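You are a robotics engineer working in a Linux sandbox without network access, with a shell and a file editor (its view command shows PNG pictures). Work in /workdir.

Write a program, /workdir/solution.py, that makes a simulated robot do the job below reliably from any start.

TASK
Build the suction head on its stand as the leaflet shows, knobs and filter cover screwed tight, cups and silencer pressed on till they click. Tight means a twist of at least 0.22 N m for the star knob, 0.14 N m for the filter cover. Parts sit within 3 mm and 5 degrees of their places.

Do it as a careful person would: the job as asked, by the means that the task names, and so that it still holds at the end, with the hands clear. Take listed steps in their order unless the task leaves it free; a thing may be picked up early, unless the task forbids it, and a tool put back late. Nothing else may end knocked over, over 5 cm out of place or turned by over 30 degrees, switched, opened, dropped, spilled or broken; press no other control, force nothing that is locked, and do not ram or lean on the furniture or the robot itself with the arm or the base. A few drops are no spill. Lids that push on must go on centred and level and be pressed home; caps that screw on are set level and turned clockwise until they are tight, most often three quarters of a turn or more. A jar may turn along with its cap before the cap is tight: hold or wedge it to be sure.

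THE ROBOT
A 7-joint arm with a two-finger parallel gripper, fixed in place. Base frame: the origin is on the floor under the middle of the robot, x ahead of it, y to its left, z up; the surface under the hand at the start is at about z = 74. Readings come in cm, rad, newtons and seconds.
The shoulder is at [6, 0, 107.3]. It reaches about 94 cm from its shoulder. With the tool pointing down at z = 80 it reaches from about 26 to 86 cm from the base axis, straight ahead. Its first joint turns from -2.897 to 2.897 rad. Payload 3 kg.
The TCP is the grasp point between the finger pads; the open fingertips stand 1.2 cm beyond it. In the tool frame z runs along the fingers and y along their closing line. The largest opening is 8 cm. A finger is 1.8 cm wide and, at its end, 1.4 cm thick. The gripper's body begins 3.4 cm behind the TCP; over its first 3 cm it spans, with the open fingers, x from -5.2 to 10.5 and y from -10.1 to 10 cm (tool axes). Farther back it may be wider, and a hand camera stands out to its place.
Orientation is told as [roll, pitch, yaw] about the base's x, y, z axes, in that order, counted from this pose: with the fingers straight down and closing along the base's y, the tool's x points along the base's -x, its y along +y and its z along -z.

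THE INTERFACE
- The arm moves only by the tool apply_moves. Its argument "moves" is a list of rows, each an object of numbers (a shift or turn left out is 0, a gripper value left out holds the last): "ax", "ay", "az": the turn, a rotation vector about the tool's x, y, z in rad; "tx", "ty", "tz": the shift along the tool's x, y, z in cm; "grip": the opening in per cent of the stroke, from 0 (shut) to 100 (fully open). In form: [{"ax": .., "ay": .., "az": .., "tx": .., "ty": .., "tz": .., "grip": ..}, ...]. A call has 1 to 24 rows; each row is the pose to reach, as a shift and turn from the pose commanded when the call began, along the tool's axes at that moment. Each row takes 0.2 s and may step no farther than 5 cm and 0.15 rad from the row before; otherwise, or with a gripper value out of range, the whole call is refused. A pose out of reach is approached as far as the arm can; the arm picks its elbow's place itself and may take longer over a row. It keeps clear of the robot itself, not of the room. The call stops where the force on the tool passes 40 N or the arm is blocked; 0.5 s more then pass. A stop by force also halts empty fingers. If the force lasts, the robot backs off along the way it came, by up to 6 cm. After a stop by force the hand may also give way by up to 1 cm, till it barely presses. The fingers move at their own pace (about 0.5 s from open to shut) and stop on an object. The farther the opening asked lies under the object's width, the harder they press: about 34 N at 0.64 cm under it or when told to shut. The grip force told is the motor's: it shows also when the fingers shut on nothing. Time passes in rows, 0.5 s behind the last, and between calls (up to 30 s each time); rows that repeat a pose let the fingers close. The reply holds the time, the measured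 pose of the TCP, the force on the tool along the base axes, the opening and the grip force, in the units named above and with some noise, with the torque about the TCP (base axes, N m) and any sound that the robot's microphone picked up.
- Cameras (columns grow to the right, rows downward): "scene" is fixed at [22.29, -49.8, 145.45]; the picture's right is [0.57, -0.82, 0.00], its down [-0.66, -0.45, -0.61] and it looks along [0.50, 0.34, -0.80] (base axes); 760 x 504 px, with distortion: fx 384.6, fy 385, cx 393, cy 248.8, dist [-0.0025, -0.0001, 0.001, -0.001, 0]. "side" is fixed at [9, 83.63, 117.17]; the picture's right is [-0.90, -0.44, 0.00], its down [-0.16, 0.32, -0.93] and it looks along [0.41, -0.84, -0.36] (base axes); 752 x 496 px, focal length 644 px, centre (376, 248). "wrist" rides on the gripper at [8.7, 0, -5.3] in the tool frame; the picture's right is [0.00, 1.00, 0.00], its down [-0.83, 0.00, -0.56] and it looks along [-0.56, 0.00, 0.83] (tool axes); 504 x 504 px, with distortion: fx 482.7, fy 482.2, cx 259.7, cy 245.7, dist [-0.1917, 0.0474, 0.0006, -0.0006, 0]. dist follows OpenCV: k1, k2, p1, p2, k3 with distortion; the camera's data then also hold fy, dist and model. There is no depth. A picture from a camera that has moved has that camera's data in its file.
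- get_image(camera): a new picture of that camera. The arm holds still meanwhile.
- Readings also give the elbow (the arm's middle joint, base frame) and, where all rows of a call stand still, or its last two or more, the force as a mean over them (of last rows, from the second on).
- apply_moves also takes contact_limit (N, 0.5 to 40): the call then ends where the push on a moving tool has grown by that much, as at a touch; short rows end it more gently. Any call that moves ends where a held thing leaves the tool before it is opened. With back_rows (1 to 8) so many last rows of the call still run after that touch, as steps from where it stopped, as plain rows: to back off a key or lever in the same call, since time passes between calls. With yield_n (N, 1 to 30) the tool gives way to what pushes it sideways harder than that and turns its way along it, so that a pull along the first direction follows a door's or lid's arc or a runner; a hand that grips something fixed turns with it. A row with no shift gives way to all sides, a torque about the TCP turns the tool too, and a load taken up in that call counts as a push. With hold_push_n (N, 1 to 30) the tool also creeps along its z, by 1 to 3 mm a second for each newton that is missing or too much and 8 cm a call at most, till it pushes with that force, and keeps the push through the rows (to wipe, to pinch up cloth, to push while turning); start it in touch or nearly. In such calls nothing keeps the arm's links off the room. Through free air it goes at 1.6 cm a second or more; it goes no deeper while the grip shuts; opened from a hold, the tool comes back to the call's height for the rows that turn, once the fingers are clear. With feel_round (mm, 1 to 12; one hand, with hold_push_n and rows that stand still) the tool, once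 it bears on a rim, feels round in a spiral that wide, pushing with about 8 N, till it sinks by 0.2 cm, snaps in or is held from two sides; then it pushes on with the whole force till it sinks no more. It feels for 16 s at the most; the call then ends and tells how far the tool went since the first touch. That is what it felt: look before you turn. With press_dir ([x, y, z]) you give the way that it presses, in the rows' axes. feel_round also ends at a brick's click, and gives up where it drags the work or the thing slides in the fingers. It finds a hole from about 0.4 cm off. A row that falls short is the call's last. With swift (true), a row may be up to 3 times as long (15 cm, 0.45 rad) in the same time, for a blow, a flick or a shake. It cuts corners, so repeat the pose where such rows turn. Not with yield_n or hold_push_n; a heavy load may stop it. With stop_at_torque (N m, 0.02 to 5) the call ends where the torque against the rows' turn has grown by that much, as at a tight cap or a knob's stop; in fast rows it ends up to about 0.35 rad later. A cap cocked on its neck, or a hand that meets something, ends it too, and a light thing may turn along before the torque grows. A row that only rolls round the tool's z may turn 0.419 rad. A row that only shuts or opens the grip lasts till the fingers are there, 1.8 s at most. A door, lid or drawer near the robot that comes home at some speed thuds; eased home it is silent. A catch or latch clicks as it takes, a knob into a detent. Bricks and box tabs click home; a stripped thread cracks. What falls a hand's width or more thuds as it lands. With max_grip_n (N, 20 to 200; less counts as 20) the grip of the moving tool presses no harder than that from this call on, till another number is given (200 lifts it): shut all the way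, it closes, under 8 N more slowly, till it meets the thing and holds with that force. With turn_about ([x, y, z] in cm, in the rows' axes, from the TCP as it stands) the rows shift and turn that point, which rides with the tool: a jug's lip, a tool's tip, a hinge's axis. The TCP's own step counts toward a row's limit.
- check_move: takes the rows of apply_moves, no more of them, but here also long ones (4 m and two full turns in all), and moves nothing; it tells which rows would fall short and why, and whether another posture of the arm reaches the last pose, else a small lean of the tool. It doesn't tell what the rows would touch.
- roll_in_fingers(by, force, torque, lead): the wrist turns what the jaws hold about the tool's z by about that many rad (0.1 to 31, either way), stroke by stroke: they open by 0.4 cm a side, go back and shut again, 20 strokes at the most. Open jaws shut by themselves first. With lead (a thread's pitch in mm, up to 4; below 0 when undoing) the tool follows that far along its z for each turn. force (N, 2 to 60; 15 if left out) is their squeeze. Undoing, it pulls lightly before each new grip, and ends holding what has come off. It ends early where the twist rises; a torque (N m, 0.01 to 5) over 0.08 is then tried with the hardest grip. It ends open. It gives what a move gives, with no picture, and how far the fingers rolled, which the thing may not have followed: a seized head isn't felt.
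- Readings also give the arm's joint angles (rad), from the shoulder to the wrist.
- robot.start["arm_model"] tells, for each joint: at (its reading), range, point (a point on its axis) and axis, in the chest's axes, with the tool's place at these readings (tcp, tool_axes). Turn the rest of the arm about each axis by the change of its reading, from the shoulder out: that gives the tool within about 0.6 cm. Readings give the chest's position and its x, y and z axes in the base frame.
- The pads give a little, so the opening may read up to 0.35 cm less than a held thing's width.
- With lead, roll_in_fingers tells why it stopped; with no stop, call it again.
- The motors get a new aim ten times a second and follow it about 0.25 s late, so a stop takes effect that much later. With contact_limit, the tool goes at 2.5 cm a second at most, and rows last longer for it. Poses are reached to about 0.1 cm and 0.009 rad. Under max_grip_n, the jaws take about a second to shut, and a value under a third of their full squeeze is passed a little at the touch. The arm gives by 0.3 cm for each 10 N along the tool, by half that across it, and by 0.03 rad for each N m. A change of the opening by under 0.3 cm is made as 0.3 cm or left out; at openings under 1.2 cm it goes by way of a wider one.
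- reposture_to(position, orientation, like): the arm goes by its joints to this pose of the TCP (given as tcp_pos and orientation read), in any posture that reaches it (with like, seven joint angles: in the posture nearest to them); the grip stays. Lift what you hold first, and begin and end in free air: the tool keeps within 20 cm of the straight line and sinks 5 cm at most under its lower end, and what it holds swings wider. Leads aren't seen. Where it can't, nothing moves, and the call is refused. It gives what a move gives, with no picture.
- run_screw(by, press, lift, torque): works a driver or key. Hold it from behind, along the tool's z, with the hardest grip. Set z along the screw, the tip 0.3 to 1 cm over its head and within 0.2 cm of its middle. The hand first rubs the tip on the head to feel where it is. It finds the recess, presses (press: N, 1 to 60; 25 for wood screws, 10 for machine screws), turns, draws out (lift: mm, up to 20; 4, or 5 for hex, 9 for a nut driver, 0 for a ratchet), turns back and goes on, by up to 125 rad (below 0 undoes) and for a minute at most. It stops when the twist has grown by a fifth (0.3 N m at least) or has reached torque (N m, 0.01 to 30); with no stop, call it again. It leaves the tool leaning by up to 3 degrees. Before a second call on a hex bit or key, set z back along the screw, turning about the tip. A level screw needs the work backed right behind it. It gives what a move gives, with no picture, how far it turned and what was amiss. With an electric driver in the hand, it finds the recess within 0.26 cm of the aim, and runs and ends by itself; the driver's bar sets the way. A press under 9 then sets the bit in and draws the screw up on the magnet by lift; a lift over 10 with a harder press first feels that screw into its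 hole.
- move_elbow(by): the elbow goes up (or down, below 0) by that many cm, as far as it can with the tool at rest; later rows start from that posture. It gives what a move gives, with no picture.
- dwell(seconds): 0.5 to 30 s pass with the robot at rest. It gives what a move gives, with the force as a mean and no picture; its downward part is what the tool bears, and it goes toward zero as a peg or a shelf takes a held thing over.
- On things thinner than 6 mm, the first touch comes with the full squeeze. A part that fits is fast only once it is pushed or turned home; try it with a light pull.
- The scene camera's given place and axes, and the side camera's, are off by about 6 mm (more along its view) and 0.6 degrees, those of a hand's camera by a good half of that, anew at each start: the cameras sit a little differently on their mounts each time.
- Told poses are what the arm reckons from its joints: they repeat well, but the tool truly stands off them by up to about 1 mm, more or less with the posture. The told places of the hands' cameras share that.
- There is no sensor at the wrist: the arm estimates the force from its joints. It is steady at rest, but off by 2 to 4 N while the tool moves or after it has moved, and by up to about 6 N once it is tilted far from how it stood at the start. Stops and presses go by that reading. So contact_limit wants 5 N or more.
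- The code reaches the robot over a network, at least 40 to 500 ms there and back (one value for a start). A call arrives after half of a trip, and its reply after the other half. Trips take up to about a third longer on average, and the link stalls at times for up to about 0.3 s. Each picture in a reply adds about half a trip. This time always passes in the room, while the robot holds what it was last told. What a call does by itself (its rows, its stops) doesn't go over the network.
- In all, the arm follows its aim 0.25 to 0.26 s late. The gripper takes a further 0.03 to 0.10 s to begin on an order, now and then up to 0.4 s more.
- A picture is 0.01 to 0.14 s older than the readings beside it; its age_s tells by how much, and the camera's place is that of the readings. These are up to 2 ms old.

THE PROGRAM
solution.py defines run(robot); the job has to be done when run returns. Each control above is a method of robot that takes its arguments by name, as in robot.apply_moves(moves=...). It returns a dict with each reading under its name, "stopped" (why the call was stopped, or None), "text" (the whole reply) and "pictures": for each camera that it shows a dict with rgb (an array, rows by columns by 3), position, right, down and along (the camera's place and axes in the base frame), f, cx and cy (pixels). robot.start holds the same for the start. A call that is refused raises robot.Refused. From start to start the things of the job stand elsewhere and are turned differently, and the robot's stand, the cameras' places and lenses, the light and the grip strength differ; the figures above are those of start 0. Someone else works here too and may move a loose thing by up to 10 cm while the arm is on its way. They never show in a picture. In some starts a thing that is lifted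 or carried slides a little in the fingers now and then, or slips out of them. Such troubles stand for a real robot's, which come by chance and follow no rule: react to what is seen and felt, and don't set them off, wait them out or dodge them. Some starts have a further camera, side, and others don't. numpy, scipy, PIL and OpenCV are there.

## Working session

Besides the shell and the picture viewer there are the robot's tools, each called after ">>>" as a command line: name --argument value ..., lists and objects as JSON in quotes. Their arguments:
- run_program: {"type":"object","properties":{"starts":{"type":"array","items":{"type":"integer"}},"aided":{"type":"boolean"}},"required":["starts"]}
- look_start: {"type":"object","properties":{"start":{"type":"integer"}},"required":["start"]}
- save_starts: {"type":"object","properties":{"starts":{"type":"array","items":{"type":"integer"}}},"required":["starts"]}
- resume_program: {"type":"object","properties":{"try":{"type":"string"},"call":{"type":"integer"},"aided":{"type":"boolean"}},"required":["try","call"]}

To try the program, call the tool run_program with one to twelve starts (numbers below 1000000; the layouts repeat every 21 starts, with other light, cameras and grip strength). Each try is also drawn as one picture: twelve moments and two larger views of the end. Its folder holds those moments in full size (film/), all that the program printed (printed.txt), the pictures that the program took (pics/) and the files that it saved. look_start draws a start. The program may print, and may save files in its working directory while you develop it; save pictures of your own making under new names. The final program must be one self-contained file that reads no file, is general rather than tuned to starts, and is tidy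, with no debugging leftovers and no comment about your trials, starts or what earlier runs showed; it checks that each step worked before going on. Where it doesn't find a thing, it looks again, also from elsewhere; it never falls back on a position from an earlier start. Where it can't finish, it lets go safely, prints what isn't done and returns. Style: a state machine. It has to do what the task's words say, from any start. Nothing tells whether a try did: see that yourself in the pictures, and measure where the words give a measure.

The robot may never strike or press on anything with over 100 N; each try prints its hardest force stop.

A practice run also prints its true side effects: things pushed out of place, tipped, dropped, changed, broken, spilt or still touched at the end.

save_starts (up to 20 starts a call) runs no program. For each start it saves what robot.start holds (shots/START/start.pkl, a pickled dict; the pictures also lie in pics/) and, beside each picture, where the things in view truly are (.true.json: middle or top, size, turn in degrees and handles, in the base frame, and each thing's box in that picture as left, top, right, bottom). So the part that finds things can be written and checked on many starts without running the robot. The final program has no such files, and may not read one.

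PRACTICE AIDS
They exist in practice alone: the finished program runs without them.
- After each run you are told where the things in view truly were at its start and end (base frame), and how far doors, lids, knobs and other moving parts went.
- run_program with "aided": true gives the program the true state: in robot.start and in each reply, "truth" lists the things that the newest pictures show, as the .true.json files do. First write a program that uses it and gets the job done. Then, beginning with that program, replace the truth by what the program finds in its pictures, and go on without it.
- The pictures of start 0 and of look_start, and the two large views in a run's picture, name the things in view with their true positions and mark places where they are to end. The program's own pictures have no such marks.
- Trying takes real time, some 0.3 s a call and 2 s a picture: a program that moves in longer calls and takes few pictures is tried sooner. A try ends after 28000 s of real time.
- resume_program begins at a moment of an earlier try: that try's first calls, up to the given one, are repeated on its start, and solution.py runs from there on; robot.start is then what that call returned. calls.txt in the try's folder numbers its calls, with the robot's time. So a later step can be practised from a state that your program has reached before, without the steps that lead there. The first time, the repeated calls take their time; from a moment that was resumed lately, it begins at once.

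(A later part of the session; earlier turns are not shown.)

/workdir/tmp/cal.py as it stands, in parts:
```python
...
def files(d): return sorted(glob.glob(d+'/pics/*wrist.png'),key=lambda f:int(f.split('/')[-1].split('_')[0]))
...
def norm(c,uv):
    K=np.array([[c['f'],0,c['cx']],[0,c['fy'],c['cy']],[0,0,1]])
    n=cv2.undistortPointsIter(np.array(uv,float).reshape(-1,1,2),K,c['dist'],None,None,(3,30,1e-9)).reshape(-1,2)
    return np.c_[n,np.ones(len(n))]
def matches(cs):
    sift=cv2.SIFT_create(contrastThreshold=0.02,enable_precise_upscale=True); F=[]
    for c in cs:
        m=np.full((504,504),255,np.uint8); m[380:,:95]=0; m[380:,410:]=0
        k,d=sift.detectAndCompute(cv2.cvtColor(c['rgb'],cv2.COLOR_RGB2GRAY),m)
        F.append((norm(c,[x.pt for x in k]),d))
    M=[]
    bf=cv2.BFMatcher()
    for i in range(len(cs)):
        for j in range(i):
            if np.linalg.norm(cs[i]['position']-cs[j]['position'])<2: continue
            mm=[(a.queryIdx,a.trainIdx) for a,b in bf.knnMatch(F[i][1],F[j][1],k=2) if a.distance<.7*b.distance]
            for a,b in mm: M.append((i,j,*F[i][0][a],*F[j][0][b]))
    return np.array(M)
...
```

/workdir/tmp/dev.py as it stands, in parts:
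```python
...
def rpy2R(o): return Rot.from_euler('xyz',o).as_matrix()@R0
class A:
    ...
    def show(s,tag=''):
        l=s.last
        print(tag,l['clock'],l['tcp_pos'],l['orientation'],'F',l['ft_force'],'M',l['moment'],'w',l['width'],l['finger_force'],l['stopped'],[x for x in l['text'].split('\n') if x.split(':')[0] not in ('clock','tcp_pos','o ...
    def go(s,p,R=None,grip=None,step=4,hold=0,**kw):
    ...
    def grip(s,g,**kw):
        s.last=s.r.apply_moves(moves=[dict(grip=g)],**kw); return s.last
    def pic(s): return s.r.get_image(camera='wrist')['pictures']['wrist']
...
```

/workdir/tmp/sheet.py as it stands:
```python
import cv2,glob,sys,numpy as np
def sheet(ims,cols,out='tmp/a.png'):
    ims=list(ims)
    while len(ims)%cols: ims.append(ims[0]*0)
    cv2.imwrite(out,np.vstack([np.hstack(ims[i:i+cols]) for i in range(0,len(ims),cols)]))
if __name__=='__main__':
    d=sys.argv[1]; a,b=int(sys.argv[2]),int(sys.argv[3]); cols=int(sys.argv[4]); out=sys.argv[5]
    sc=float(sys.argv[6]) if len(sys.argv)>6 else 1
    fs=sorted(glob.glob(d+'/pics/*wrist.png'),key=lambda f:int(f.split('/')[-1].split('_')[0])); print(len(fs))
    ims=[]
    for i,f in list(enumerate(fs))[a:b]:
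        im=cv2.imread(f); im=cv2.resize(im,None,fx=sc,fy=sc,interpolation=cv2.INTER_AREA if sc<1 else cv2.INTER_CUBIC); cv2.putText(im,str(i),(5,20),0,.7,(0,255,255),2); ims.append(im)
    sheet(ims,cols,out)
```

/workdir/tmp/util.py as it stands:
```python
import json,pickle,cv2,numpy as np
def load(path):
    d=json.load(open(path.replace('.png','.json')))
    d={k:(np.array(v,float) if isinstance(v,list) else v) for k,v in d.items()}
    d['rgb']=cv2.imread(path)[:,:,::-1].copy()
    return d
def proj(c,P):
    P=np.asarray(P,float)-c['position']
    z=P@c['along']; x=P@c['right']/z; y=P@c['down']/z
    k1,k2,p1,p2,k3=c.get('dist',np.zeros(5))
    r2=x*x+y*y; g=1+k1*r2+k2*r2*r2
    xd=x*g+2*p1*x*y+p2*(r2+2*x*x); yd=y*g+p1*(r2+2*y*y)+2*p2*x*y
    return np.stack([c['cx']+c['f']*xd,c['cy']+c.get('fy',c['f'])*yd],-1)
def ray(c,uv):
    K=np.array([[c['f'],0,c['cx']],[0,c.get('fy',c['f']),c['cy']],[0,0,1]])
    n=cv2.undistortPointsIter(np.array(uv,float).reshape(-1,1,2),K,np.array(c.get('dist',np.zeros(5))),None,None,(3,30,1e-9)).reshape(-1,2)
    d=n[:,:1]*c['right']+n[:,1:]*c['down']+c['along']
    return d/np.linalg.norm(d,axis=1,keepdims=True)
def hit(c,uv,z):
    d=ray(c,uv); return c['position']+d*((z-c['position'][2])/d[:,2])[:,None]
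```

View /workdir/tmp/a.png

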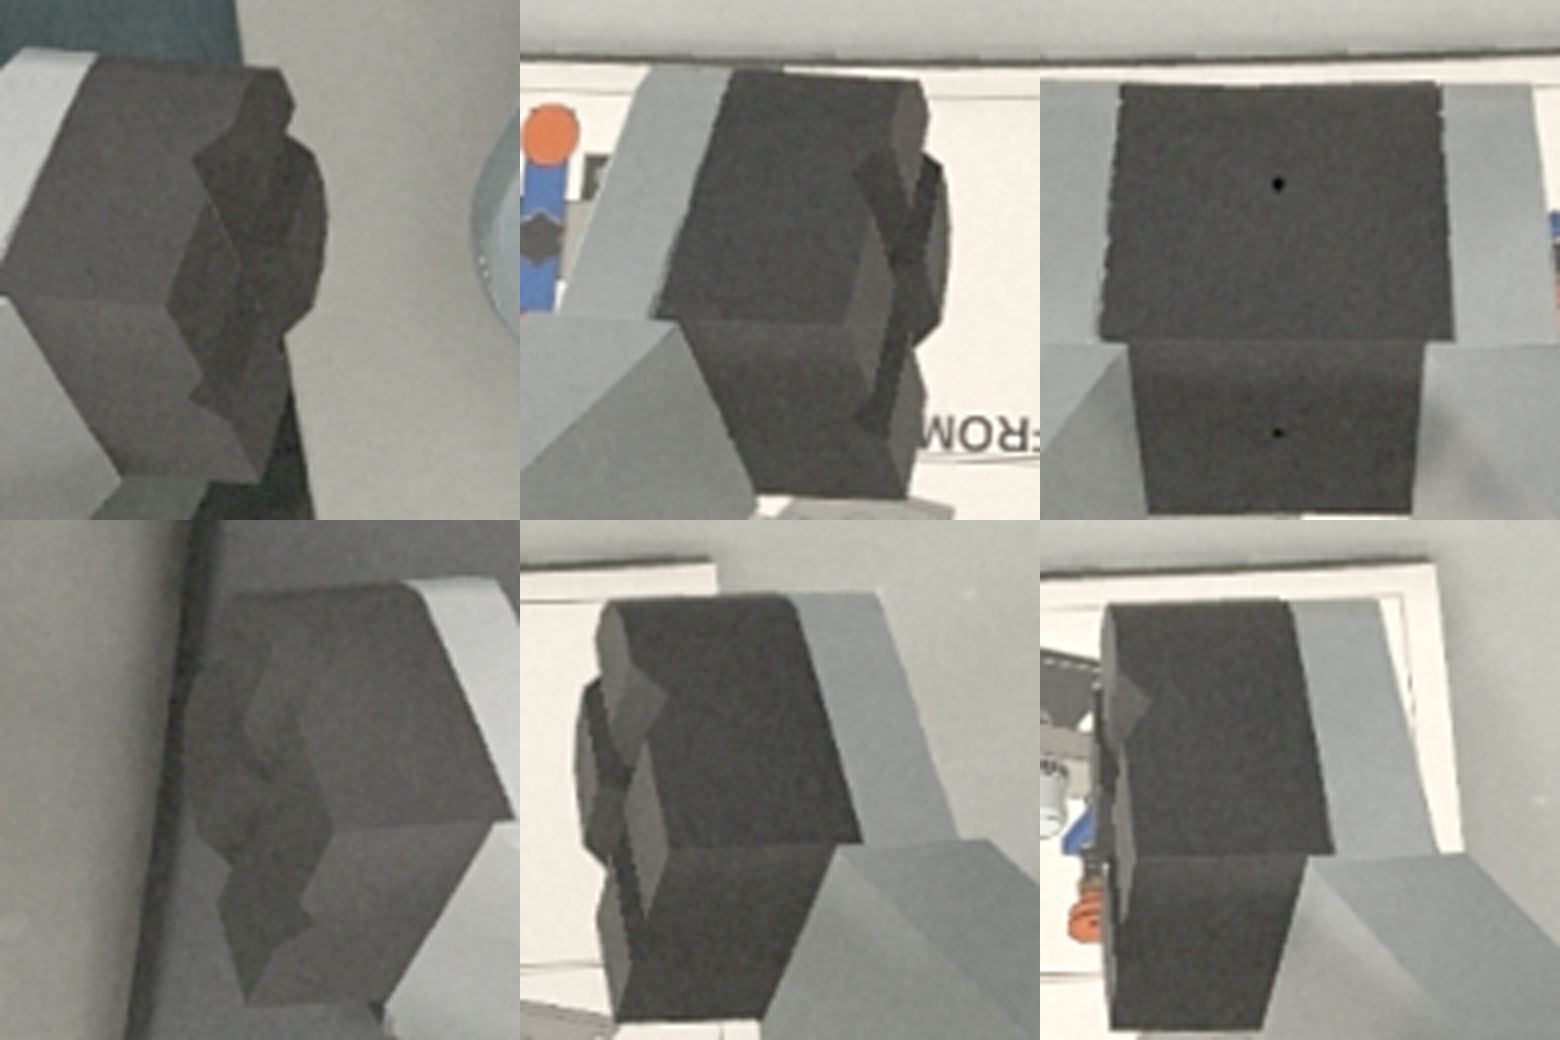

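```bash
mkdir -p /workdir/src; cd /workdir/src; cat > a_base.py <<'EOF'
import itertools

import cv2
import numpy as np
from scipy import ndimage
from scipy.spatial.transform import Rotation

UP = np.array([0.0, 0.0, 1.0])
TOOL_DOWN = np.diag([-1.0, 1.0, -1.0])


# ---------------------------------------------------------------- geometry

def unit(v):
    v = np.asarray(v, float)
    return v / (np.linalg.norm(v, axis=-1, keepdims=True) + 1e-12)


def turn(rotvec):
    return cv2.Rodrigues(np.array(rotvec, float))[0]


def turn_z(angle):
    return turn([0.0, 0.0, angle])


def rotvec_of(R):
    return Rotation.from_matrix(R).as_rotvec()


def heading(angle):
    return np.array([np.cos(angle), np.sin(angle), 0.0])


def bearing(v):
    return np.arctan2(v[1], v[0])


def wrap(angle, period=2 * np.pi):
    return (angle + period / 2) % period - period / 2


def angle_between(a, b):
    return np.arccos(np.clip(unit(a) @ unit(b), -1.0, 1.0))


def turn_onto(a, b):
    """The shortest rotation that takes direction a to direction b."""
    axis = np.cross(a, b)
    if np.linalg.norm(axis) < 1e-6:
        axis = np.cross(a, np.eye(3)[np.argmin(np.abs(a))])
    return turn(unit(axis) * angle_between(a, b))


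class Pose:
    """A rigid transform: rotation R and position p."""

    def __init__(self, R=None, p=(0.0, 0.0, 0.0)):
        self.R = np.eye(3) if R is None else np.array(R, float)
        self.p = np.array(p, float)

    def __matmul__(self, other):
        return Pose(self.R @ other.R, self.R @ other.p + self.p)

    def __call__(self, points):
        return np.asarray(points, float) @ self.R.T + self.p

    @property
    def inv(self):
        return Pose(self.R.T, -self.R.T @ self.p)

    @property
    def axis(self):
        return self.R[:, 2]

    def shifted(self, shift):
        return Pose(self.R, self.p + shift)

    def nudged(self, x):
        """Shifted by x[:3] and turned about its own origin by x[3:], both in the outer frame."""
        return Pose(turn(x[3:6]) @ self.R, self.p + x[:3])

    def turned_about(self, point, R):
        return Pose(R @ self.R, R @ (self.p - point) + point)


# ---------------------------------------------------------------- solids

class Lathe:
    """A solid of revolution about a vertical line through (x, y); section is its (radius, height) outline."""

    CELL = 0.02
    RIM = 1.0

    def __init__(self, section, x=0.0, y=0.0, outlined=True):
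        self.section = np.array(section, float)
        self.centre = np.array([x, y, 0.0])
        self.outlined = outlined
        self.radius = self.section[:, 0].max()
        self.low, self.high = self.section[:, 1].min(), self.section[:, 1].max()
        self.corner = np.array([-self.radius - self.RIM, self.low - self.RIM])
        size = np.array([2 * self.radius, self.high - self.low]) + 2 * self.RIM
        solid = np.zeros((size[::-1] / self.CELL).astype(int) + 1, np.uint8)
        for side in (1, -1):
            outline = (self.section * [side, 1] - self.corner) / self.CELL
            cv2.fillPoly(solid, [np.round(outline).astype(np.int32)], 1)
        outside = cv2.distanceTransform(1 - solid, cv2.DIST_L2, 5)
        self.field = (outside - cv2.distanceTransform(solid, cv2.DIST_L2, 5)) * self.CELL

    def distance(self, points):
        r = np.hypot(points[..., 0] - self.centre[0], points[..., 1] - self.centre[1])
        h = points[..., 2]
        r_in = np.minimum(r, self.radius + self.RIM - self.CELL)
        h_in = np.clip(h, self.low - self.RIM, self.high + self.RIM - self.CELL)
        column = ((r_in - self.corner[0]) / self.CELL + 0.5).astype(int)
        row = ((h_in - self.corner[1]) / self.CELL + 0.5).astype(int)
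        return self.field[row, column] + np.hypot(r - r_in, h - h_in)

    def ring(self, r, h, count):
        a = np.arange(count) * 2 * np.pi / count
        return np.stack([r * np.cos(a), r * np.sin(a), np.full(count, h)], 1) + self.centre

    def edges(self, eye):
        """Points and tangents of the rims and of the flanks as seen from eye."""
        points, tangents = [], []
        eye = eye - self.centre
        for r, h in self.section:
            if r > 0.01:
                ring = self.ring(r, h, 12 + 6 * int(r * 3.1))
                points.append(ring)
                tangents.append(np.cross(UP, ring - self.centre) / r)
        for (r0, h0), (r1, h1) in zip(self.section, self.section[1:]):
            if h1 - h0 > 0.17 and min(r0, r1) > 0.01:
                touch = (r0 + (r1 - r0) / (h1 - h0) * (eye[2] - h0)) / (np.hypot(*eye[:2]) + 1e-9)
                for side in (1, -1):
                    out = heading(bearing(eye) + side * np.arccos(np.clip(touch, -1, 1)))
                    line = segment(self.centre + r0 * out + h0 * UP, self.centre + r1 * out + h1 * UP)
                    points.append(line[0])
                    tangents.append(line[1] * (abs(touch) < 1))
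        return np.vstack(points), np.vstack(tangents)

    def hulls(self):
        """Convex pieces whose union is the outer form."""
        return [np.vstack([self.ring(r0, h0, 20), self.ring(r1, h1, 20)])
                for (r0, h0), (r1, h1) in zip(self.section, self.section[1:]) if h1 > h0]

    def skin(self, step):
        rings = []
        for a, b in zip(self.section, self.section[1:]):
            for r, h in np.linspace(a, b, int(np.linalg.norm(b - a) / step) + 1, endpoint=False):
                rings.append(self.ring(r, h, int(2 * np.pi * r / step) + 1))
        return np.vstack(rings)


class Box:
    """A box along the axes, from corner low to corner high."""

    def __init__(self, low, high, outlined=True):
        self.centre = (np.array(low, float) + high) / 2
        self.half = np.abs(np.array(high, float) - low) / 2
        self.outlined = outlined
        self.corners = self.centre + self.half * np.array(list(itertools.product((-1, 1), repeat=3)))
        lines = [segment(self.corners[i], self.corners[i | bit], 0.4)
                 for i in range(8) for bit in (1, 2, 4) if not i & bit]
        self.lines = tuple(np.vstack(part) for part in zip(*lines))

    def distance(self, points):
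        over = np.abs(points - self.centre) - self.half
        return np.linalg.norm(np.maximum(over, 0), axis=-1) + np.minimum(over.max(-1), 0)

    def edges(self, eye):
        return self.lines

    def hulls(self):
        return [self.corners]

    def skin(self, step):
        ticks = [np.linspace(-h, h, int(np.ceil(2 * h / step)) + 1) for h in self.half]
        grid = np.stack(np.meshgrid(*ticks, indexing="ij"), -1).reshape(-1, 3)
        return grid[(np.abs(grid) > self.half - 1e-6).any(1)] + self.centre


def segment(a, b, step=0.2):
    """Points along a straight line, and its direction at each."""
    a, b = np.array(a, float), np.array(b, float)
    count = max(int(np.linalg.norm(b - a) / step + 0.37), 1)
    return a + np.outer((np.arange(count) + 0.5) / count, b - a), np.tile(unit(b - a), (count, 1))


def rod(r, low, high, x=0.0, y=0.0, bore=0.0, outlined=True):
    section = [(bore, low), (r, low), (r, high), (bore, high), (bore, low)]
    return Lathe(section, x, y, outlined)


class Shape:
    """A union of solids."""

    SIGHT = np.geomspace(0.06, 14.0, 44)

    def __init__(self, *solids):
        self.solids = solids

    def distance(self, points):
        return np.min([solid.distance(points) for solid in self.solids], axis=0)

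    def hidden(self, points, eye):
        sight = points[:, None] + unit(eye - points)[:, None] * self.SIGHT[:, None]
        return self.distance(sight).min(1) < -0.03

    def edges(self, eye):
        """The edges that can be seen from eye."""
        found = [solid.edges(eye) for solid in self.solids if solid.outlined]
        points, tangents = (np.vstack(part) for part in zip(*found))
        seen = tangents.any(1) & ~self.hidden(points, eye)
        return points[seen], tangents[seen]

    def hulls(self):
        return [hull for solid in self.solids for hull in solid.hulls()]

    def skin(self, step):
        return np.vstack([solid.skin(step) for solid in self.solids])
EOF
cat > ../tmp/geo.py <<'EOF'
import sys; sys.path.insert(0,'/workdir/src'); sys.path.insert(0,'/workdir/tmp')
from a_base import *
from util import load
from cal import files
from sheet import sheet
np.set_printoptions(precision=3,suppress=True,linewidth=160)
class V:
    def __init__(s,pic):
        s.pic=pic; s.rgb=pic['rgb']
        s.told=Pose(Rotation.from_matrix(np.stack([pic['right'],pic['down'],pic['along']],1)).as_matrix(),pic['position'])
        im=s.rgb.astype(np.float32)
        s.gx=cv2.Scharr(im,-1,1,0)/32; s.gy=cv2.Scharr(im,-1,0,1)/32
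    def pix(s,P):
        c=s.pic; x=P[...,0]/P[...,2]; y=P[...,1]/P[...,2]
        k1,k2,p1,p2,k3=c['dist']; r2=x*x+y*y; g=1+k1*r2+k2*r2*r2
        return np.stack([c['cx']+c['f']*(x*g+2*p1*x*y+p2*(r2+2*x*x)),c['cy']+c['fy']*(y*g+p1*(r2+2*y*y)+2*p2*x*y)],-1)
    def search(s,uv,n,reach):
        t=np.arange(-reach-.5,reach+.51,.5); q=(uv[:,None]+n[:,None]*t[:,None]).astype(np.float32)
        gx=cv2.remap(s.gx,q,None,cv2.INTER_CUBIC); gy=cv2.remap(s.gy,q,None,cv2.INTER_CUBIC)
        nx,ny=n[:,0,None,None],n[:,1,None,None]
        g=np.linalg.norm(gx*nx+gy*ny,axis=2); tg=np.linalg.norm(gx*ny-gy*nx,axis=2)
        m=g[:,1:-1]; pk=(m>=g[:,:-2])&(m>g[:,2:])&(m>2*tg[:,1:-1])&(m>3)
        sc=pk*np.minimum(m,30)**.5*np.exp(-.5*(t[1:-1]/(.7*reach))**2)
        k=sc.argmax(1); i=np.arange(len(k)); a,b,c=g[i,k],g[i,k+1],g[i,k+2]
        off=t[k+1]+.25*(a-c)/np.minimum(a-2*b+c,-1e-6)
        return off*(sc[i,k]>0),np.where(sc[i,k]>0,b,0)
def alledges(shape,eye):
    f=[s.edges(eye) for s in shape.solids if s.outlined]
    return [np.vstack(p) for p in zip(*f)]
def solve(params,terms,reaches,verbose=True):
    """params: name->(value,sigma). terms: list of (view, fn(P)->(shape,pose in camera), keys)"""
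    names=list(params); x0=np.array([params[n][0] for n in names],float); sg=np.array([params[n][1] for n in names]); x=x0.copy(); ix={n:i for i,n in enumerate(names)}
    for reach in reaches:
        H=np.diag(1/sg**2); g=(x0-x)/sg**2; allr=[]
        P=dict(zip(names,x))
        for v,fn,keys in terms:
            sh,T=fn(P); eye=T.inv.p; pts,tan=alledges(sh,eye)
            C=T(pts); uv=v.pix(C); d=v.pix(T(pts+.01*tan))-uv; n=unit(d)[:,::-1]*[1,-1]
            ok=tan.any(1)&~sh.hidden(pts,eye)&(uv>3).all(1)&(uv<500).all(1)&(C[:,2]>3)&(np.abs(C[:,:2]/C[:,2:])<.75).all(1)
            if not getattr(sh,'finger',0): ok&=~((uv[:,1]>380)&((uv[:,0]<92)|(uv[:,0]>412)))
            if ok.sum()<5: continue
            off,st=v.search(uv[ok],n[ok],reach)
            w=np.minimum(st/15,1)/(1+(off/(.25*reach))**2)/1.0**2
            allr.append(off[st>0])
            J=[]
            for k in keys:
                Q=dict(P); e=1e-4; Q[k]+=e; s2,T2=fn(Q)
                p2=alledges(s2,T2.inv.p)[0] if s2 is not sh else pts
                if len(p2)!=len(pts): J.append(np.zeros(ok.sum())); continue
                J.append(((v.pix(T2(p2[ok]))-uv[ok])*n[ok]).sum(1)/e)
            J=np.array(J).T; I=[ix[k] for k in keys]
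            H[np.ix_(I,I)]+=J.T@(w[:,None]*J); g[I]+=J.T@(w*off)
        x+=np.linalg.solve(H,g)
        r=np.concatenate(allr)
        if verbose: print(reach,len(r),np.median(abs(r)).round(3),end='; ')
    print()
    return dict(zip(names,x)),dict(zip(names,np.sqrt(np.diag(np.linalg.inv(H)))))
def overlay(v,items,z=2,crop=None):
    im=cv2.resize(((v.rgb[:,:,::-1]/255.)**.75*255).astype(np.uint8),None,fx=z,fy=z,interpolation=cv2.INTER_CUBIC); U=[]
    for sh,T in items:
        pts,tan=sh.edges(T.inv.p); uv=v.pix(T(pts)); U.append(uv)
        for u in uv:
            if (abs(u)<2000).all(): cv2.circle(im,tuple(np.round(((u+.5)*z-.5)*8).astype(int)),8,(255,0,255),-1,cv2.LINE_AA,3)
    if crop:
        U=np.vstack(U); c=((U.min(0)+U.max(0))/2+.5)*z
        im=cv2.getRectSubPix(im,(crop,crop),tuple(c))
    return im
class Lines:
    outlined=True
    def __init__(s,L): s.l=tuple(np.vstack(p) for p in zip(*[(np.linspace(a,b,n+2)[1:-1],np.tile(unit(np.subtract(b,a)),(n,1))) for a,b,n in L]))
    def edges(s,eye): return s.l
    def distance(s,p): return np.ones(p.shape[:-1])
EOF
cat > ../tmp/geo1.py <<'EOF'
from geo import *
import functools,pickle
vs=[V(load(f)) for f in files('/workdir/runs/004_start0')]
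par={}
for k,v in zip('xyzabc',[0.2,-0.17,-0.29,0.004,0.0056,-0.0026]): par['m'+k]=(v,.3 if k in 'xyz' else .006)
for i in range(len(vs)):
    for k in 'xyzabc': par[f'v{i}{k}']=(0,.04 if k in 'xyz' else .001)
def cam(P,i):
    m=[P['m'+k] for k in 'xyzabc']; d=np.array([P[f'v{i}{k}'] for k in 'xyzabc'])
    return (vs[i].told@Pose(turn(m[3:]),m[:3])).nudged(d)
def ck(i): return ['m'+k for k in 'xyzabc']+[f'v{i}{k}' for k in 'xyzabc']
SD=dict(px=5.5,py=7,pz=.6,bx=2.45,by=12.25,b0=4.7,b1=7.0,sy=9.5,sr=.36,sh=9.25,oy=-3.5,oR=1.25,orr=.8,oh=8.5,fy=2.5,fR=1.55,fh=7.55,gr=.45,gh=8.95,r1=7.22,r2=7.75,r3=11.2,r4=11.72,rh=7.65,rx=2.35)
@functools.lru_cache(100)
def stand(*a):
    d=type('D',(),dict(zip(SD,a)))
    return Shape(Box((-d.px,-d.py,-5),(d.px,d.py,d.pz)),Box((-d.bx,-d.by,d.b0),(d.bx,d.by,d.b1)),
      rod(d.sr,6,d.sh,0,d.sy),rod(d.sr,6,d.sh,0,-d.sy),rod(d.oR,6,d.oh,0,d.oy,bore=d.orr),rod(d.fR,6,d.fh,0,d.fy),rod(d.gr,6,d.gh,0,d.fy),
      *[Box((-d.rx,s*a,6),(d.rx,s*b,d.rh)) for s in(1,-1) for a,b in ((d.r1,d.r2),(d.r3,d.r4))],rod(3.2,.6,4.7,outlined=False),Box((-30,-30,-9),(30,30,.25),outlined=False))
for k,v in SD.items(): par[k]=(v,.1)
par['pz']=(.6,.1)
par.update(sx0=(50.95,.3),sy0=(-4,.3),syaw=(0,.02))
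def st(P,i): return stand(*[P[k] for k in SD]),cam(P,i).inv@Pose(turn_z(P['syaw']),[P['sx0'],P['sy0'],74])
terms=[(vs[i],functools.partial(st,i=i),ck(i)+list(SD)+['sx0','sy0','syaw']) for i in range(1,26)]
if __name__=='__main__':
    P,S=solve(par,terms,[5,4,3,3,2,2,1.5])
    print({k:round(float(P[k]),3) for k in P if k[0]!='v'})
    print(np.array([[P[f'v{i}{k}'] for k in 'xyzabc'] for i in range(1,26)])*[10,10,10,1000,1000,1000])
    pickle.dump(P,open('P1.pkl','wb'))
    sheet([overlay(vs[i],[st(P,i)],1.5) for i in (19,20,23,8)],2,'a.png')
EOF
cd ../tmp; time python3 geo1.py
```

```text
5 11564 1.019; 4 11448 0.669; 3 11440 0.487; 3 11481 0.398; 2 11294 0.335; 2 11285 0.276; 1.5 10987 0.229; 
{'mx': 0.142, 'my': -0.183, 'mz': -0.285, 'ma': 0.003, 'mb': 0.007, 'mc': -0.004, 'px': 5.489, 'py': 6.99, 'pz': 0.874, 'bx': 2.405, 'by': 12.212, 'b0': 4.401, 'b1': 6.892, 'sy': 9.509, 'sr': 0.395, 'sh': 9.208, 'oy': -3.504, 'oR': 1.205, 'orr': 0.784, 'oh': 8.558, 'fy': 2.504, 'fR': 1.496, 'fh': 7.673, 'gr': 0.492, 'gh': 8.995, 'r1': 7.226, 'r2': 7.793, 'r3': 11.235, 'r4': 11.812, 'rh': 7.546, 'rx': 2.389, 'sx0': 50.964, 'sy0': -4.057, 'syaw': -0.0}
[[ 0.015 -0.056 -0.148 -0.078  0.162 -0.14 ]
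 [ 0.149  0.074  0.097  0.195  0.094 -1.099]
 [ 0.069  0.143  0.045  0.249 -0.338  0.777]
 [ 0.021 -0.273 -0.258  0.132 -0.617  0.062]
 [-0.002  0.121  0.049  0.27  -0.404  0.524]
 [ 0.238 -0.046  0.04   0.042  0.164 -0.639]
 [-0.138  0.212 -0.113  0.362 -0.046  0.51 ]
 [ 0.001 -0.179  0.014 -0.019 -0.582 -0.535]
 [ 0.011  0.1   -0.272  0.112  0.034  0.429]
 [ 0.043 -0.178  0.192 -0.135  0.027  0.146]
 [-0.091 -0.012  0.072  0.3    0.01   0.158]
 [-0.024  0.126 -0.086  0.278  0.16  -0.006]
 [-0.186  0.096 -0.034  0.334  0.245  0.345]
 [-0.083  0.115 -0.038  0.332 -0.412  0.076]
 [-0.031 -0.112  0.109 -0.05   0.215 -0.146]
 [ 0.211 -0.21  -0.12  -0.218 -0.072 -0.486]
 [ 0.07   0.039 -0.262  0.322  0.371 -0.074]
 [-0.033  0.474  0.292  0.433 -0.027  0.117]
 [-0.104 -0.258 -0.169 -0.25   0.647 -0.039]
 [ 0.048  0.036  0.498  0.329 -0.378 -0.081]
 [-0.086  0.015 -0.103 -0.161  0.644  0.061]
 [ 0.057  0.191  0.22   0.489 -0.362  0.05 ]
 [ 0.17  -0.293 -0.249  0.179  0.606 -0.538]
 [-0.294  0.06   0.083  0.703 -0.211 -0.107]
 [-0.034 -0.176  0.184 -0.309  0.257 -0.255]]
real	0m13.610s
user	0m22.736s
sys	0m0.925s
```

View /workdir/tmp/a.png

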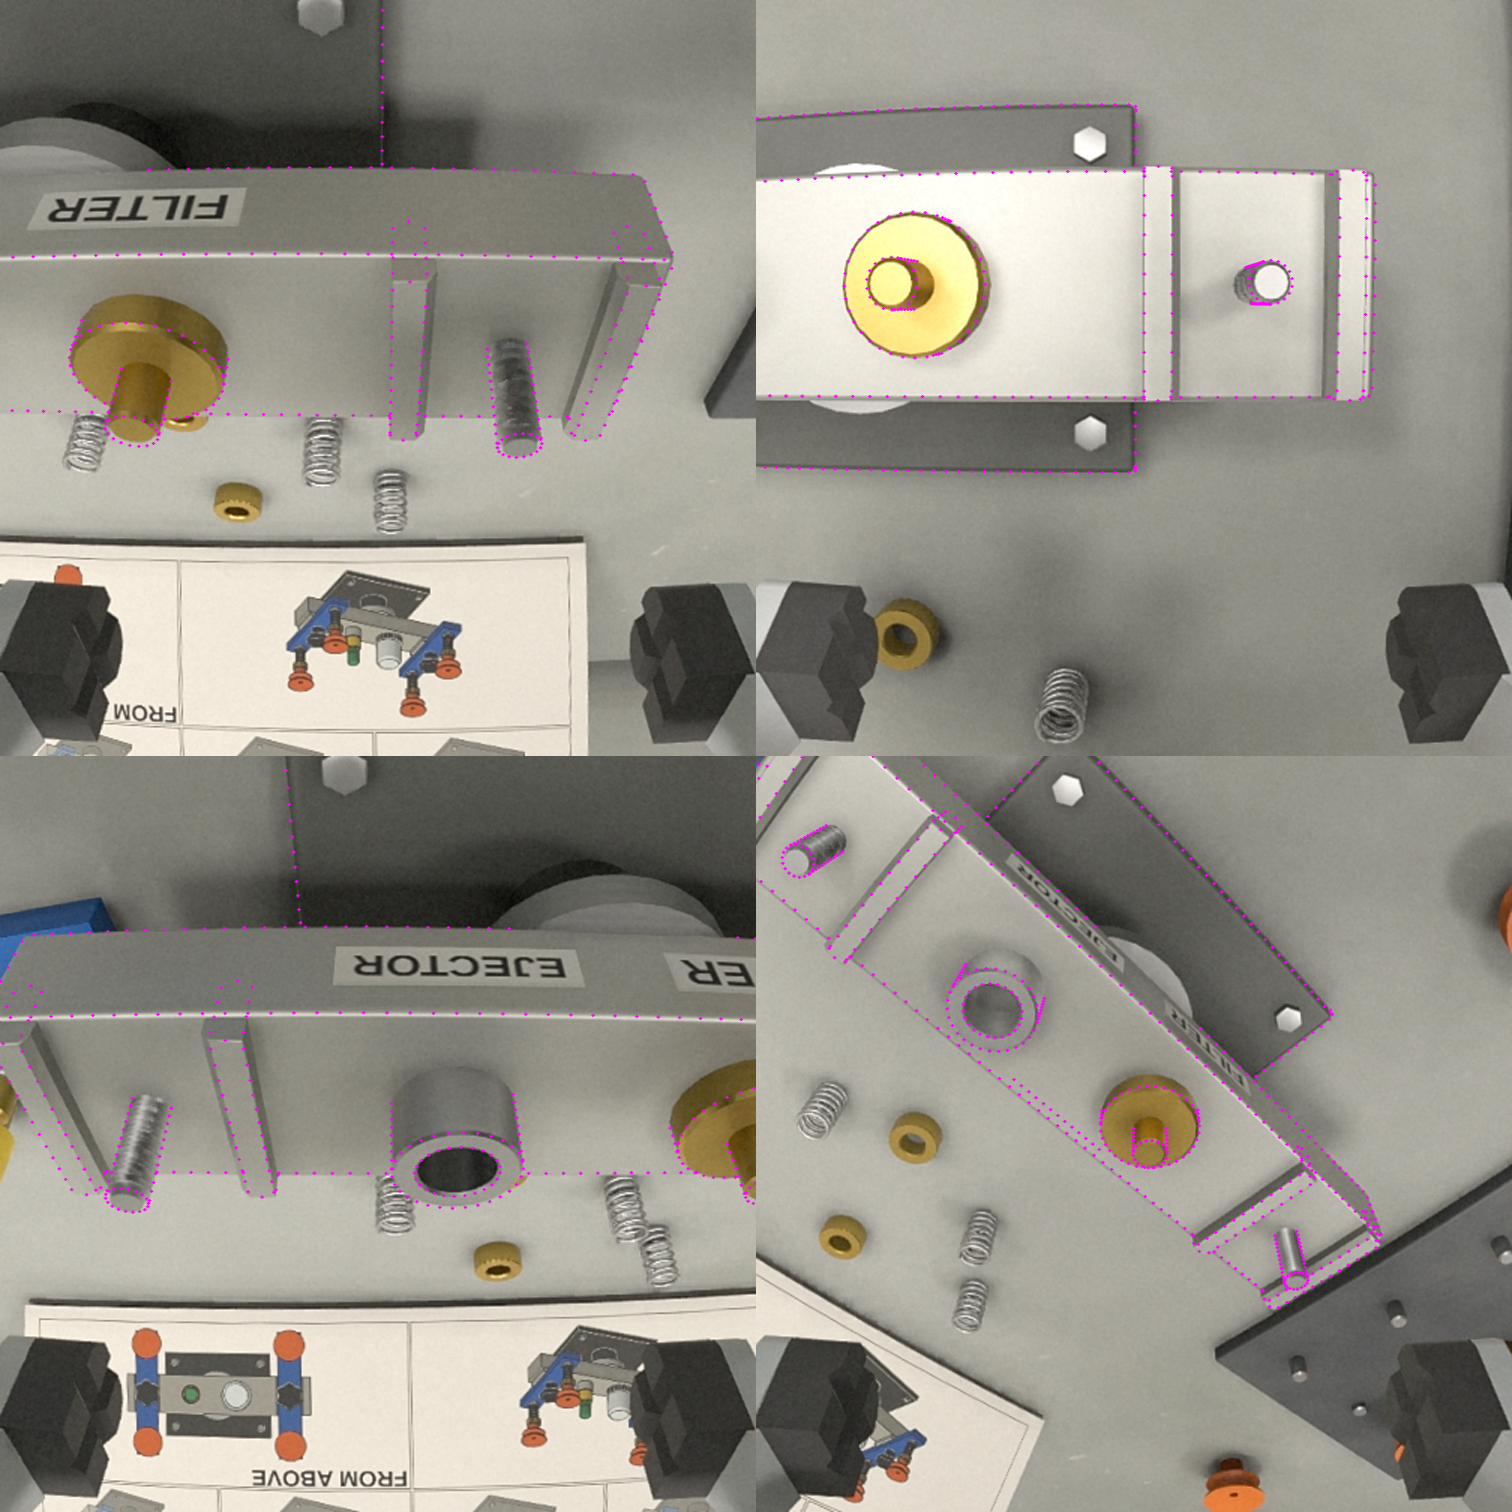

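```bash
cd /workdir; cat >> tmp/dev.py <<'EOF'
    def fine(s,p,R=None):
        s.go(p,R)
        for k in range(3):
            e=np.array(p)-s.last['tcp_pos']
            if np.hypot(*e[:2])<.035: break
            s.go(s.p+e*[.8,.8,0])
    def pick(s,P,yaw=0,g=70,**kw):
        R=rpy2R([0,0,yaw]); s.go([s.p[0],s.p[1],max(s.p[2],92)],grip=g); s.go([P[0],P[1],92],R); s.go([P[0],P[1],P[2]+3]); s.fine(P); s.grip(0,**kw); s.show('grip')
        s.go([P[0],P[1],92]); 
    def curve(s,dz,n,fmax=25):
        for i in range(n):
            s.go(s.p+[0,0,-dz],hold=2); l=s.last
            print('  %.2f F%s M%s'%(l['tcp_pos'][2],l['ft_force'],l['moment']),[x for x in l['text'].split('\n') if 'sound' in x or 'click' in x or 'hear' in x] or '',l['stopped'] or '')
            if l['ft_force'][2]>fmax or l['stopped']: break
EOF
cat > solution.py <<'EOF'
import sys; sys.path.insert(0,'/workdir/tmp')
from dev import *
S=np.array([50.96,-4.05,0])
def run(robot):
    a=A(robot)
    a.pick([58.87,-22.78,77.0],0,50)
    a.fine(S+[0,-3.5,87.5]); a.pic()
    a.fine(S+[0,-3.5,86]); a.go(a.p+[0,0,-3],contact_limit=6); a.show('ej')
    a.curve(.1,5)
    a.grip(50); a.go(a.p+[0,0,4]); a.pic()
    a.pick([44.92,-45.38,77.3],0,50)
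    a.fine(S+[0,2.5,87.5]); a.pic()
    a.fine(S+[0,2.5,85.8]); a.go(a.p+[0,0,-3],contact_limit=6); a.show('fil')
    a.curve(.1,5)
    a.grip(50); a.go(a.p+[0,0,4]); a.pic()
    a.pick([49.56,-58.04,77.3],0,80)
    a.fine(S+[0,2.5,90.5]); a.pic()
    a.fine(S+[0,2.5,88.5]); a.go(a.p+[0,0,-5],contact_limit=6); a.show('cov')
    a.pic()
EOF
```

```text
(no output)
```

>>> run_program --starts '[0]' --aided true

```text
start 0: the program ran to its end; ended at 69 s after 60 calls; force stops 0; side effects: head bowl is still touched; picture: runs/005_start0/film.png
truly, at the start (base frame, cm): cross arm middle [53.2, -24.3, 77.1], turned -172.0 degrees; plunger spring middle [68.1, 3.4, 75.3], turned -61.0 degrees; brass collar middle [62.1, -4.6, 74.5], turned 174.0 degrees; plunger spring middle [63.3, -8.4, 75.3], turned -64.0 degrees; brass collar middle [50.3, 27.1, 75.5], turned -159.0 degrees; cross arm middle [38.5, -19.8, 77.1], turned -26.0 degrees; plunger spring middle [64.0, 0.7, 75.3], turned -39.0 degrees; brass collar middle [31.9, 10.5, 74.5], turned -159.0 degrees; plunger spring middle [33.3, 31.3, 75.3], turned -165.0 degrees; brass collar middle [69.8, -3.6, 74.5], turned 110.0 degrees; filter element middle [45.0, -45.4, 76.5], turned 89.0 degrees; vacuum ejector middle [58.9, -22.8, 76.1], turned -158.0 degrees; star knob middle [63.5, -51.2, 75.2], turned 18.0 degrees; bellows cup middle [56.8, 28.5, 76.3], turned -151.0 degrees; bellows cup middle [69.6, 26.1, 75.3], turned 77.0 degrees; star knob middle [42.7, -54.7, 75.2], turned 109.0 degrees
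truly, at the end (base frame, cm): cross arm middle [53.2, -24.3, 77.1], turned -172.0 degrees; plunger spring middle [68.1, 3.4, 75.3], turned -61.0 degrees; brass collar middle [62.1, -4.6, 74.5], turned 174.0 degrees; plunger spring middle [63.3, -8.4, 75.3], turned -64.0 degrees; brass collar middle [50.3, 27.1, 75.5], turned -159.0 degrees; cross arm middle [38.5, -19.8, 77.1], turned -26.0 degrees; plunger spring middle [64.0, 0.7, 75.3], turned -39.0 degrees; brass collar middle [31.9, 10.5, 74.5], turned -159.0 degrees; plunger spring middle [33.3, 31.3, 75.3], turned -165.0 degrees; brass collar middle [69.8, -3.6, 74.5], turned 110.0 degrees; filter element middle [51.1, -1.5, 83.3], turned 89.0 degrees; vacuum ejector middle [51.0, -7.5, 83.1], turned -157.0 degrees; star knob middle [63.5, -51.2, 75.2], turned 18.0 degrees; bellows cup middle [56.8, 28.5, 76.3], turned -151.0 degrees; bellows cup middle [69.6, 26.1, 75.3], turned 77.0 degrees; star knob middle [42.7, -54.7, 75.2], turned 109.0 degrees
grip 9.3 [58.84, -22.77, 77.02] [-0.002, 0.002, 0.0] F [-0.8, 0.1, 2.8] M [-0.07, 0.08, -0.02] w 2.09 34.0 None ['mean force: [-0.74, 0.07, 2.77]']
ej 14.8 [50.96, -7.53, 84.02] [-0.002, 0.002, -0.002] F [-0.2, -1.2, 4.1] M [0.1, 0.12, 0.08] w 2.09 33.6 stopped in row 1: the force on the tool changed by as much as was asked; the commanded pose now lies on the row's line, as far along as the tool got ["stopped in row 1: the force on the tool changed by as much as was asked; the commanded pose now lies on the row's line, as far along as the tool got"]
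  84.02 F[-0.9, -1.4, 6.5] M[0.11, 0.14, 0.07]  
  84.02 F[-1.7, -1.2, 9.0] M[0.11, 0.13, 0.07]  
  84.01 F[-2.9, -1.0, 11.6] M[0.09, 0.15, 0.06]  
  84.01 F[-3.9, -0.8, 14.1] M[0.1, 0.16, 0.07]  
  84.01 F[-4.8, -0.8, 16.8] M[0.1, 0.17, 0.08]  
grip 31.2 [44.91, -45.36, 77.16] [0.004, -0.004, 0.0] F [-1.0, -0.7, 2.3] M [-0.12, -0.07, 0.04] w 1.97 34.5 None ['mean force: [-0.96, -0.64, 2.35]']
fil 38.1 [50.93, -1.54, 83.9] [0.002, -0.005, 0.0] F [-0.4, 0.5, 5.7] M [-0.25, 0.13, 0.04] w 1.94 34.0 stopped in row 1: the force on the tool changed by as much as was asked; the commanded pose now lies on the row's line, as far along as the tool got ["stopped in row 1: the force on the tool changed by as much as was asked; the commanded pose now lies on the row's line, as far along as the tool got"]
  83.90 F[-0.2, 0.6, 6.6] M[-0.27, 0.11, 0.03]  
  83.90 F[-1.2, 0.6, 9.1] M[-0.28, 0.14, 0.02]  
  83.90 F[-2.0, 0.8, 11.7] M[-0.29, 0.14, 0.04]  
  83.89 F[-2.9, 0.8, 14.3] M[-0.3, 0.16, 0.02]  
  83.87 F[-3.7, 0.9, 16.7] M[-0.3, 0.17, 0.01]  
grip 56.6 [49.57, -57.98, 77.34] [0.002, 0.004, 0.003] F [0.1, -1.4, 2.2] M [0.16, -0.01, 0.03] w 3.62 34.0 None ['mean force: [0.12, -1.53, 2.49]']
cov 68.7 [50.82, -1.56, 84.77] [0.0, 0.002, 0.002] F [0.7, -1.0, 4.4] M [0.02, 0.11, 0.04] w 3.62 33.4 stopped in row 2: the force on the tool changed by as much as was asked; the commanded pose now lies on the row's line, as far along as the tool got ["stopped in row 2: the force on the tool changed by as much as was asked; the commanded pose now lies on the row's line, as far along as the tool got"]
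```

```bash
cd /workdir; d=$(ls -d runs/* | tail -1); python3 tmp/sheet.py $d 1 7 3 tmp/a.png; tail -2 $d/calls.txt
```

```text
7
59 68.7 s apply_moves
60 68.8 s get_image
```

View /workdir/tmp/a.png

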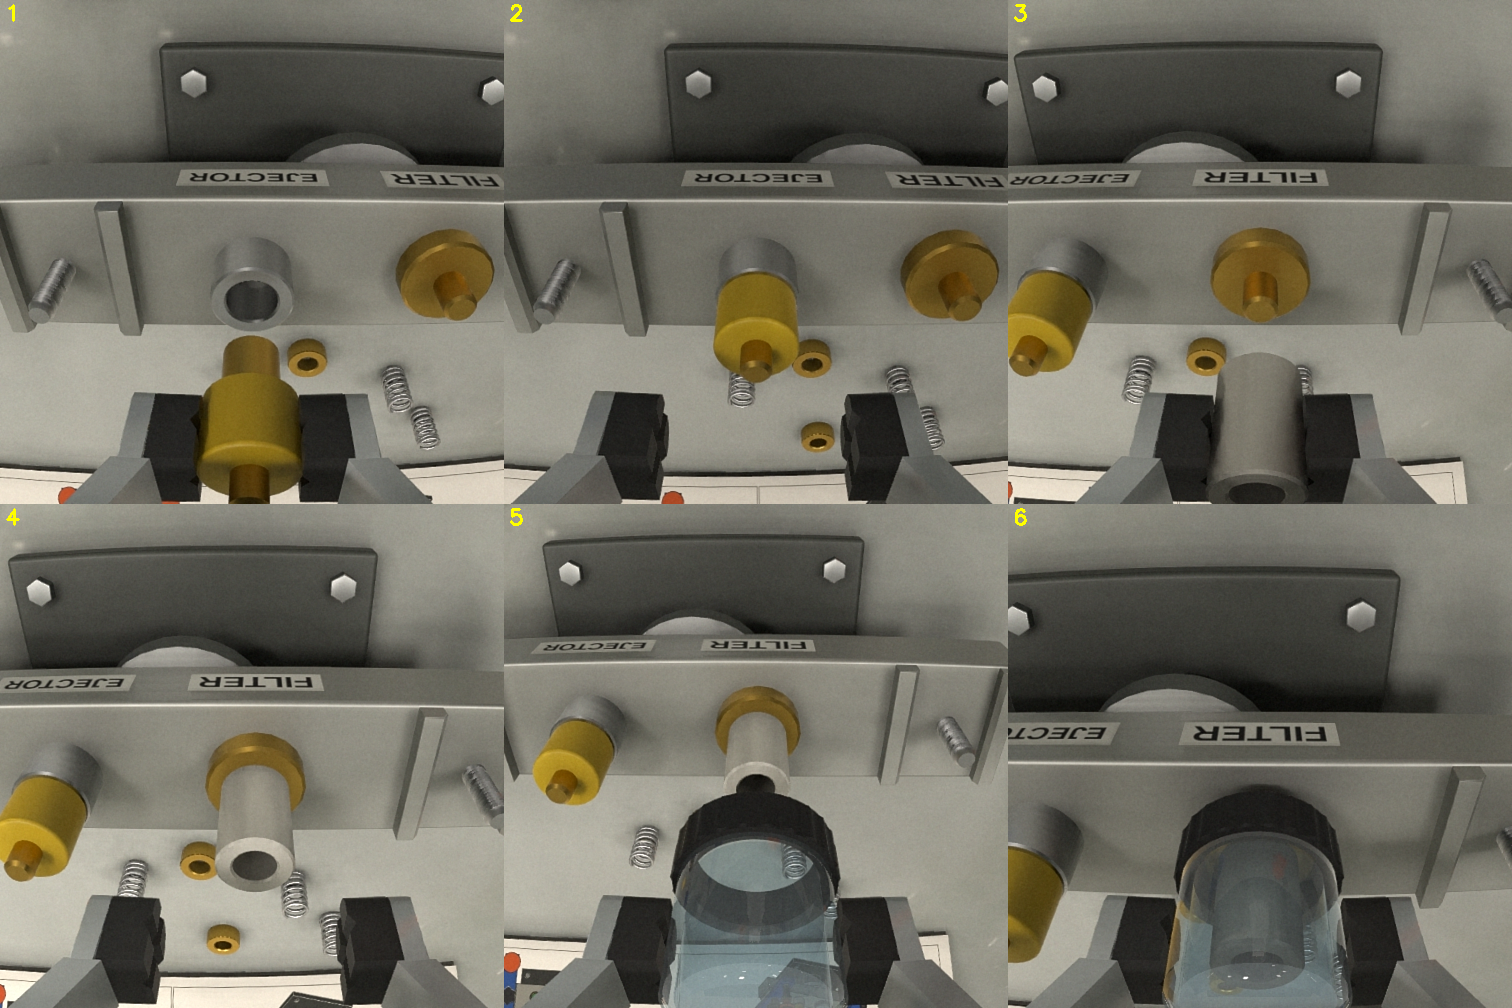

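```bash
cd /workdir; cat >> tmp/dev.py <<'EOF'
    def extra(s):
        l=s.last
        return [x[:200] for x in l['text'].split('\n') if x.split(':')[0] not in ('clock','tcp_pos','orientation','ft_force','moment','width','finger_force','joint angles','elbow','chest position','chest axes',"joints allow a turn about the tool's z of",'mean force') and not x.startswith('stopped in')]
    def show(s,tag=''):
        l=s.last
        print(tag,'t%.0f/%.0f'%(l['clock'],time.time()-T0),l['tcp_pos'],l['orientation'],'F',l['ft_force'],'M',l['moment'],'w',l['width'],l['finger_force'],(l['stopped'] or '')[:70],s.extra() or '')
T0=time.time()
EOF
cat > solution.py <<'EOF'
import sys; sys.path.insert(0,'/workdir/tmp')
from dev import *
S=np.array([50.96,-4.05,0])
def run(robot):
    a=A(robot)
    for i in range(4):
        a.last=robot.apply_moves(moves=[dict(az=.2),dict(az=.4)],hold_push_n=5); a.show('turn')
    a.last=robot.roll_in_fingers(by=8,force=20,torque=0.2,lead=2); a.show('roll'); print(a.last.keys())
    a.pic()
    a.last=robot.roll_in_fingers(by=4,force=20,torque=0.2,lead=2); a.show('roll')
    a.pic()
EOF
```

```text
(no output)
```

>>> resume_program --try "runs/005_start0" --call 60 --aided true

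```text
start 0: the program ran to its end; ended at 130 s after 8 calls; force stops 0; side effects: none; picture: runs/006_start0/film.png
truly, at the start (base frame, cm): cross arm middle [53.2, -24.3, 77.1], turned -172.0 degrees; plunger spring middle [68.1, 3.4, 75.3], turned -61.0 degrees; brass collar middle [62.1, -4.6, 74.5], turned 174.0 degrees; plunger spring middle [63.3, -8.4, 75.3], turned -64.0 degrees; brass collar middle [50.3, 27.1, 75.5], turned -159.0 degrees; cross arm middle [38.5, -19.8, 77.1], turned -26.0 degrees; plunger spring middle [64.0, 0.7, 75.3], turned -39.0 degrees; brass collar middle [31.9, 10.5, 74.5], turned -159.0 degrees; plunger spring middle [33.3, 31.3, 75.3], turned -165.0 degrees; brass collar middle [69.8, -3.6, 74.5], turned 110.0 degrees; filter element middle [45.0, -45.4, 76.5], turned 89.0 degrees; vacuum ejector middle [58.9, -22.8, 76.1], turned -158.0 degrees; star knob middle [63.5, -51.2, 75.2], turned 18.0 degrees; bellows cup middle [56.8, 28.5, 76.3], turned -151.0 degrees; bellows cup middle [69.6, 26.1, 75.3], turned 77.0 degrees; star knob middle [42.7, -54.7, 75.2], turned 109.0 degrees
truly, at the end (base frame, cm): cross arm middle [53.2, -24.3, 77.1], turned -172.0 degrees; plunger spring middle [68.1, 3.4, 75.3], turned -61.0 degrees; brass collar middle [62.1, -4.6, 74.5], turned 174.0 degrees; plunger spring middle [63.3, -8.4, 75.3], turned -64.0 degrees; brass collar middle [50.3, 27.1, 75.5], turned -159.0 degrees; cross arm middle [38.5, -19.8, 77.1], turned -26.0 degrees; plunger spring middle [64.0, 0.7, 75.3], turned -39.0 degrees; brass collar middle [31.9, 10.5, 74.5], turned -159.0 degrees; plunger spring middle [33.3, 31.3, 75.3], turned -165.0 degrees; brass collar middle [69.8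, -3.6, 74.5], turned 110.0 degrees; filter element middle [51.1, -1.5, 83.3], turned 89.0 degrees; vacuum ejector middle [51.0, -7.5, 83.1], turned -157.0 degrees; star knob middle [63.5, -51.2, 75.2], turned 18.0 degrees; bellows cup middle [56.8, 28.5, 76.3], turned -151.0 degrees; bellows cup middle [69.6, 26.1, 75.3], turned 77.0 degrees; star knob middle [42.7, -54.7, 75.2], turned 109.0 degrees
turn t70/129 [50.84, -1.48, 84.75] [0.0, 0.003, -0.396] F [-2.1, 2.0, 3.0] M [-0.03, -0.04, 0.24] w 3.62 33.7  
turn t71/131 [50.88, -1.45, 84.74] [0.001, 0.002, -0.798] F [-1.6, -0.4, 6.3] M [0.04, 0.09, 0.03] w 3.62 34.2  
turn t72/133 [50.92, -1.42, 84.73] [0.0, 0.002, -1.194] F [-1.4, 2.4, 6.8] M [0.08, 0.1, 0.1] w 3.62 33.9  
turn t73/135 [50.98, -1.42, 84.73] [0.002, 0.0, -1.597] F [-0.3, 2.2, 4.2] M [0.15, 0.16, 0.15] w 3.62 34.1  
roll t111/199 [51.0, -1.57, 84.69] [0.007, 0.012, -0.178] F [0.9, -1.0, 2.0] M [0.02, 0.19, 0.21] w 5.52 0.0  ['fingers rolled: 7.994', 'strokes: 4']
dict_keys(['stopped', 'text', 'clock', 'tcp_pos', 'orientation', 'ft_force', 'mean force', 'moment', 'width', 'finger_force', 'joint angles', 'elbow', 'chest position', 'chest axes', 'fingers rolled', 'strokes', 'truth', 'pictures'])
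roll t130/232 [50.98, -1.57, 84.67] [-0.003, 0.016, -1.019] F [0.5, -0.4, 2.1] M [0.05, 0.25, 0.08] w 5.54 0.1  ['fingers rolled: 3.997', 'strokes: 3']
```

```bash
cd /workdir; ls runs/006_start0/pics; python3 -c "
import sys; sys.path.insert(0,'tmp')
from sheet import *
fs=sorted(glob.glob('runs/006_start0/pics/*wrist.png'))
sheet([cv2.imread(f) for f in [sorted(glob.glob('runs/005_start0/pics/*wrist.png'))[-1]]+fs[-2:]],3)
"; cat runs/006_start0/printed.txt | tail -3; cat runs/006_start0/calls.txt | tail -9
```

```text
073_wrist.json
073_wrist.png
080_wrist.json
080_wrist.png
083_wrist.json
083_wrist.png
roll t111/199 [51.0, -1.57, 84.69] [0.007, 0.012, -0.178] F [0.9, -1.0, 2.0] M [0.02, 0.19, 0.21] w 5.52 0.0  ['fingers rolled: 7.994', 'strokes: 4']
dict_keys(['stopped', 'text', 'clock', 'tcp_pos', 'orientation', 'ft_force', 'mean force', 'moment', 'width', 'finger_force', 'joint angles', 'elbow', 'chest position', 'chest axes', 'fingers rolled', 'strokes', 'truth', 'pictures'])
roll t130/232 [50.98, -1.57, 84.67] [-0.003, 0.016, -1.019] F [0.5, -0.4, 2.1] M [0.05, 0.25, 0.08] w 5.54 0.1  ['fingers rolled: 3.997', 'strokes: 3']
60 68.8 s get_image
61 69.8 s apply_moves
62 70.8 s apply_moves
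63 71.7 s apply_moves
64 72.7 s apply_moves
65 111.4 s roll_in_fingers
66 111.5 s get_image
67 130.0 s roll_in_fingers
68 130.1 s get_image
```

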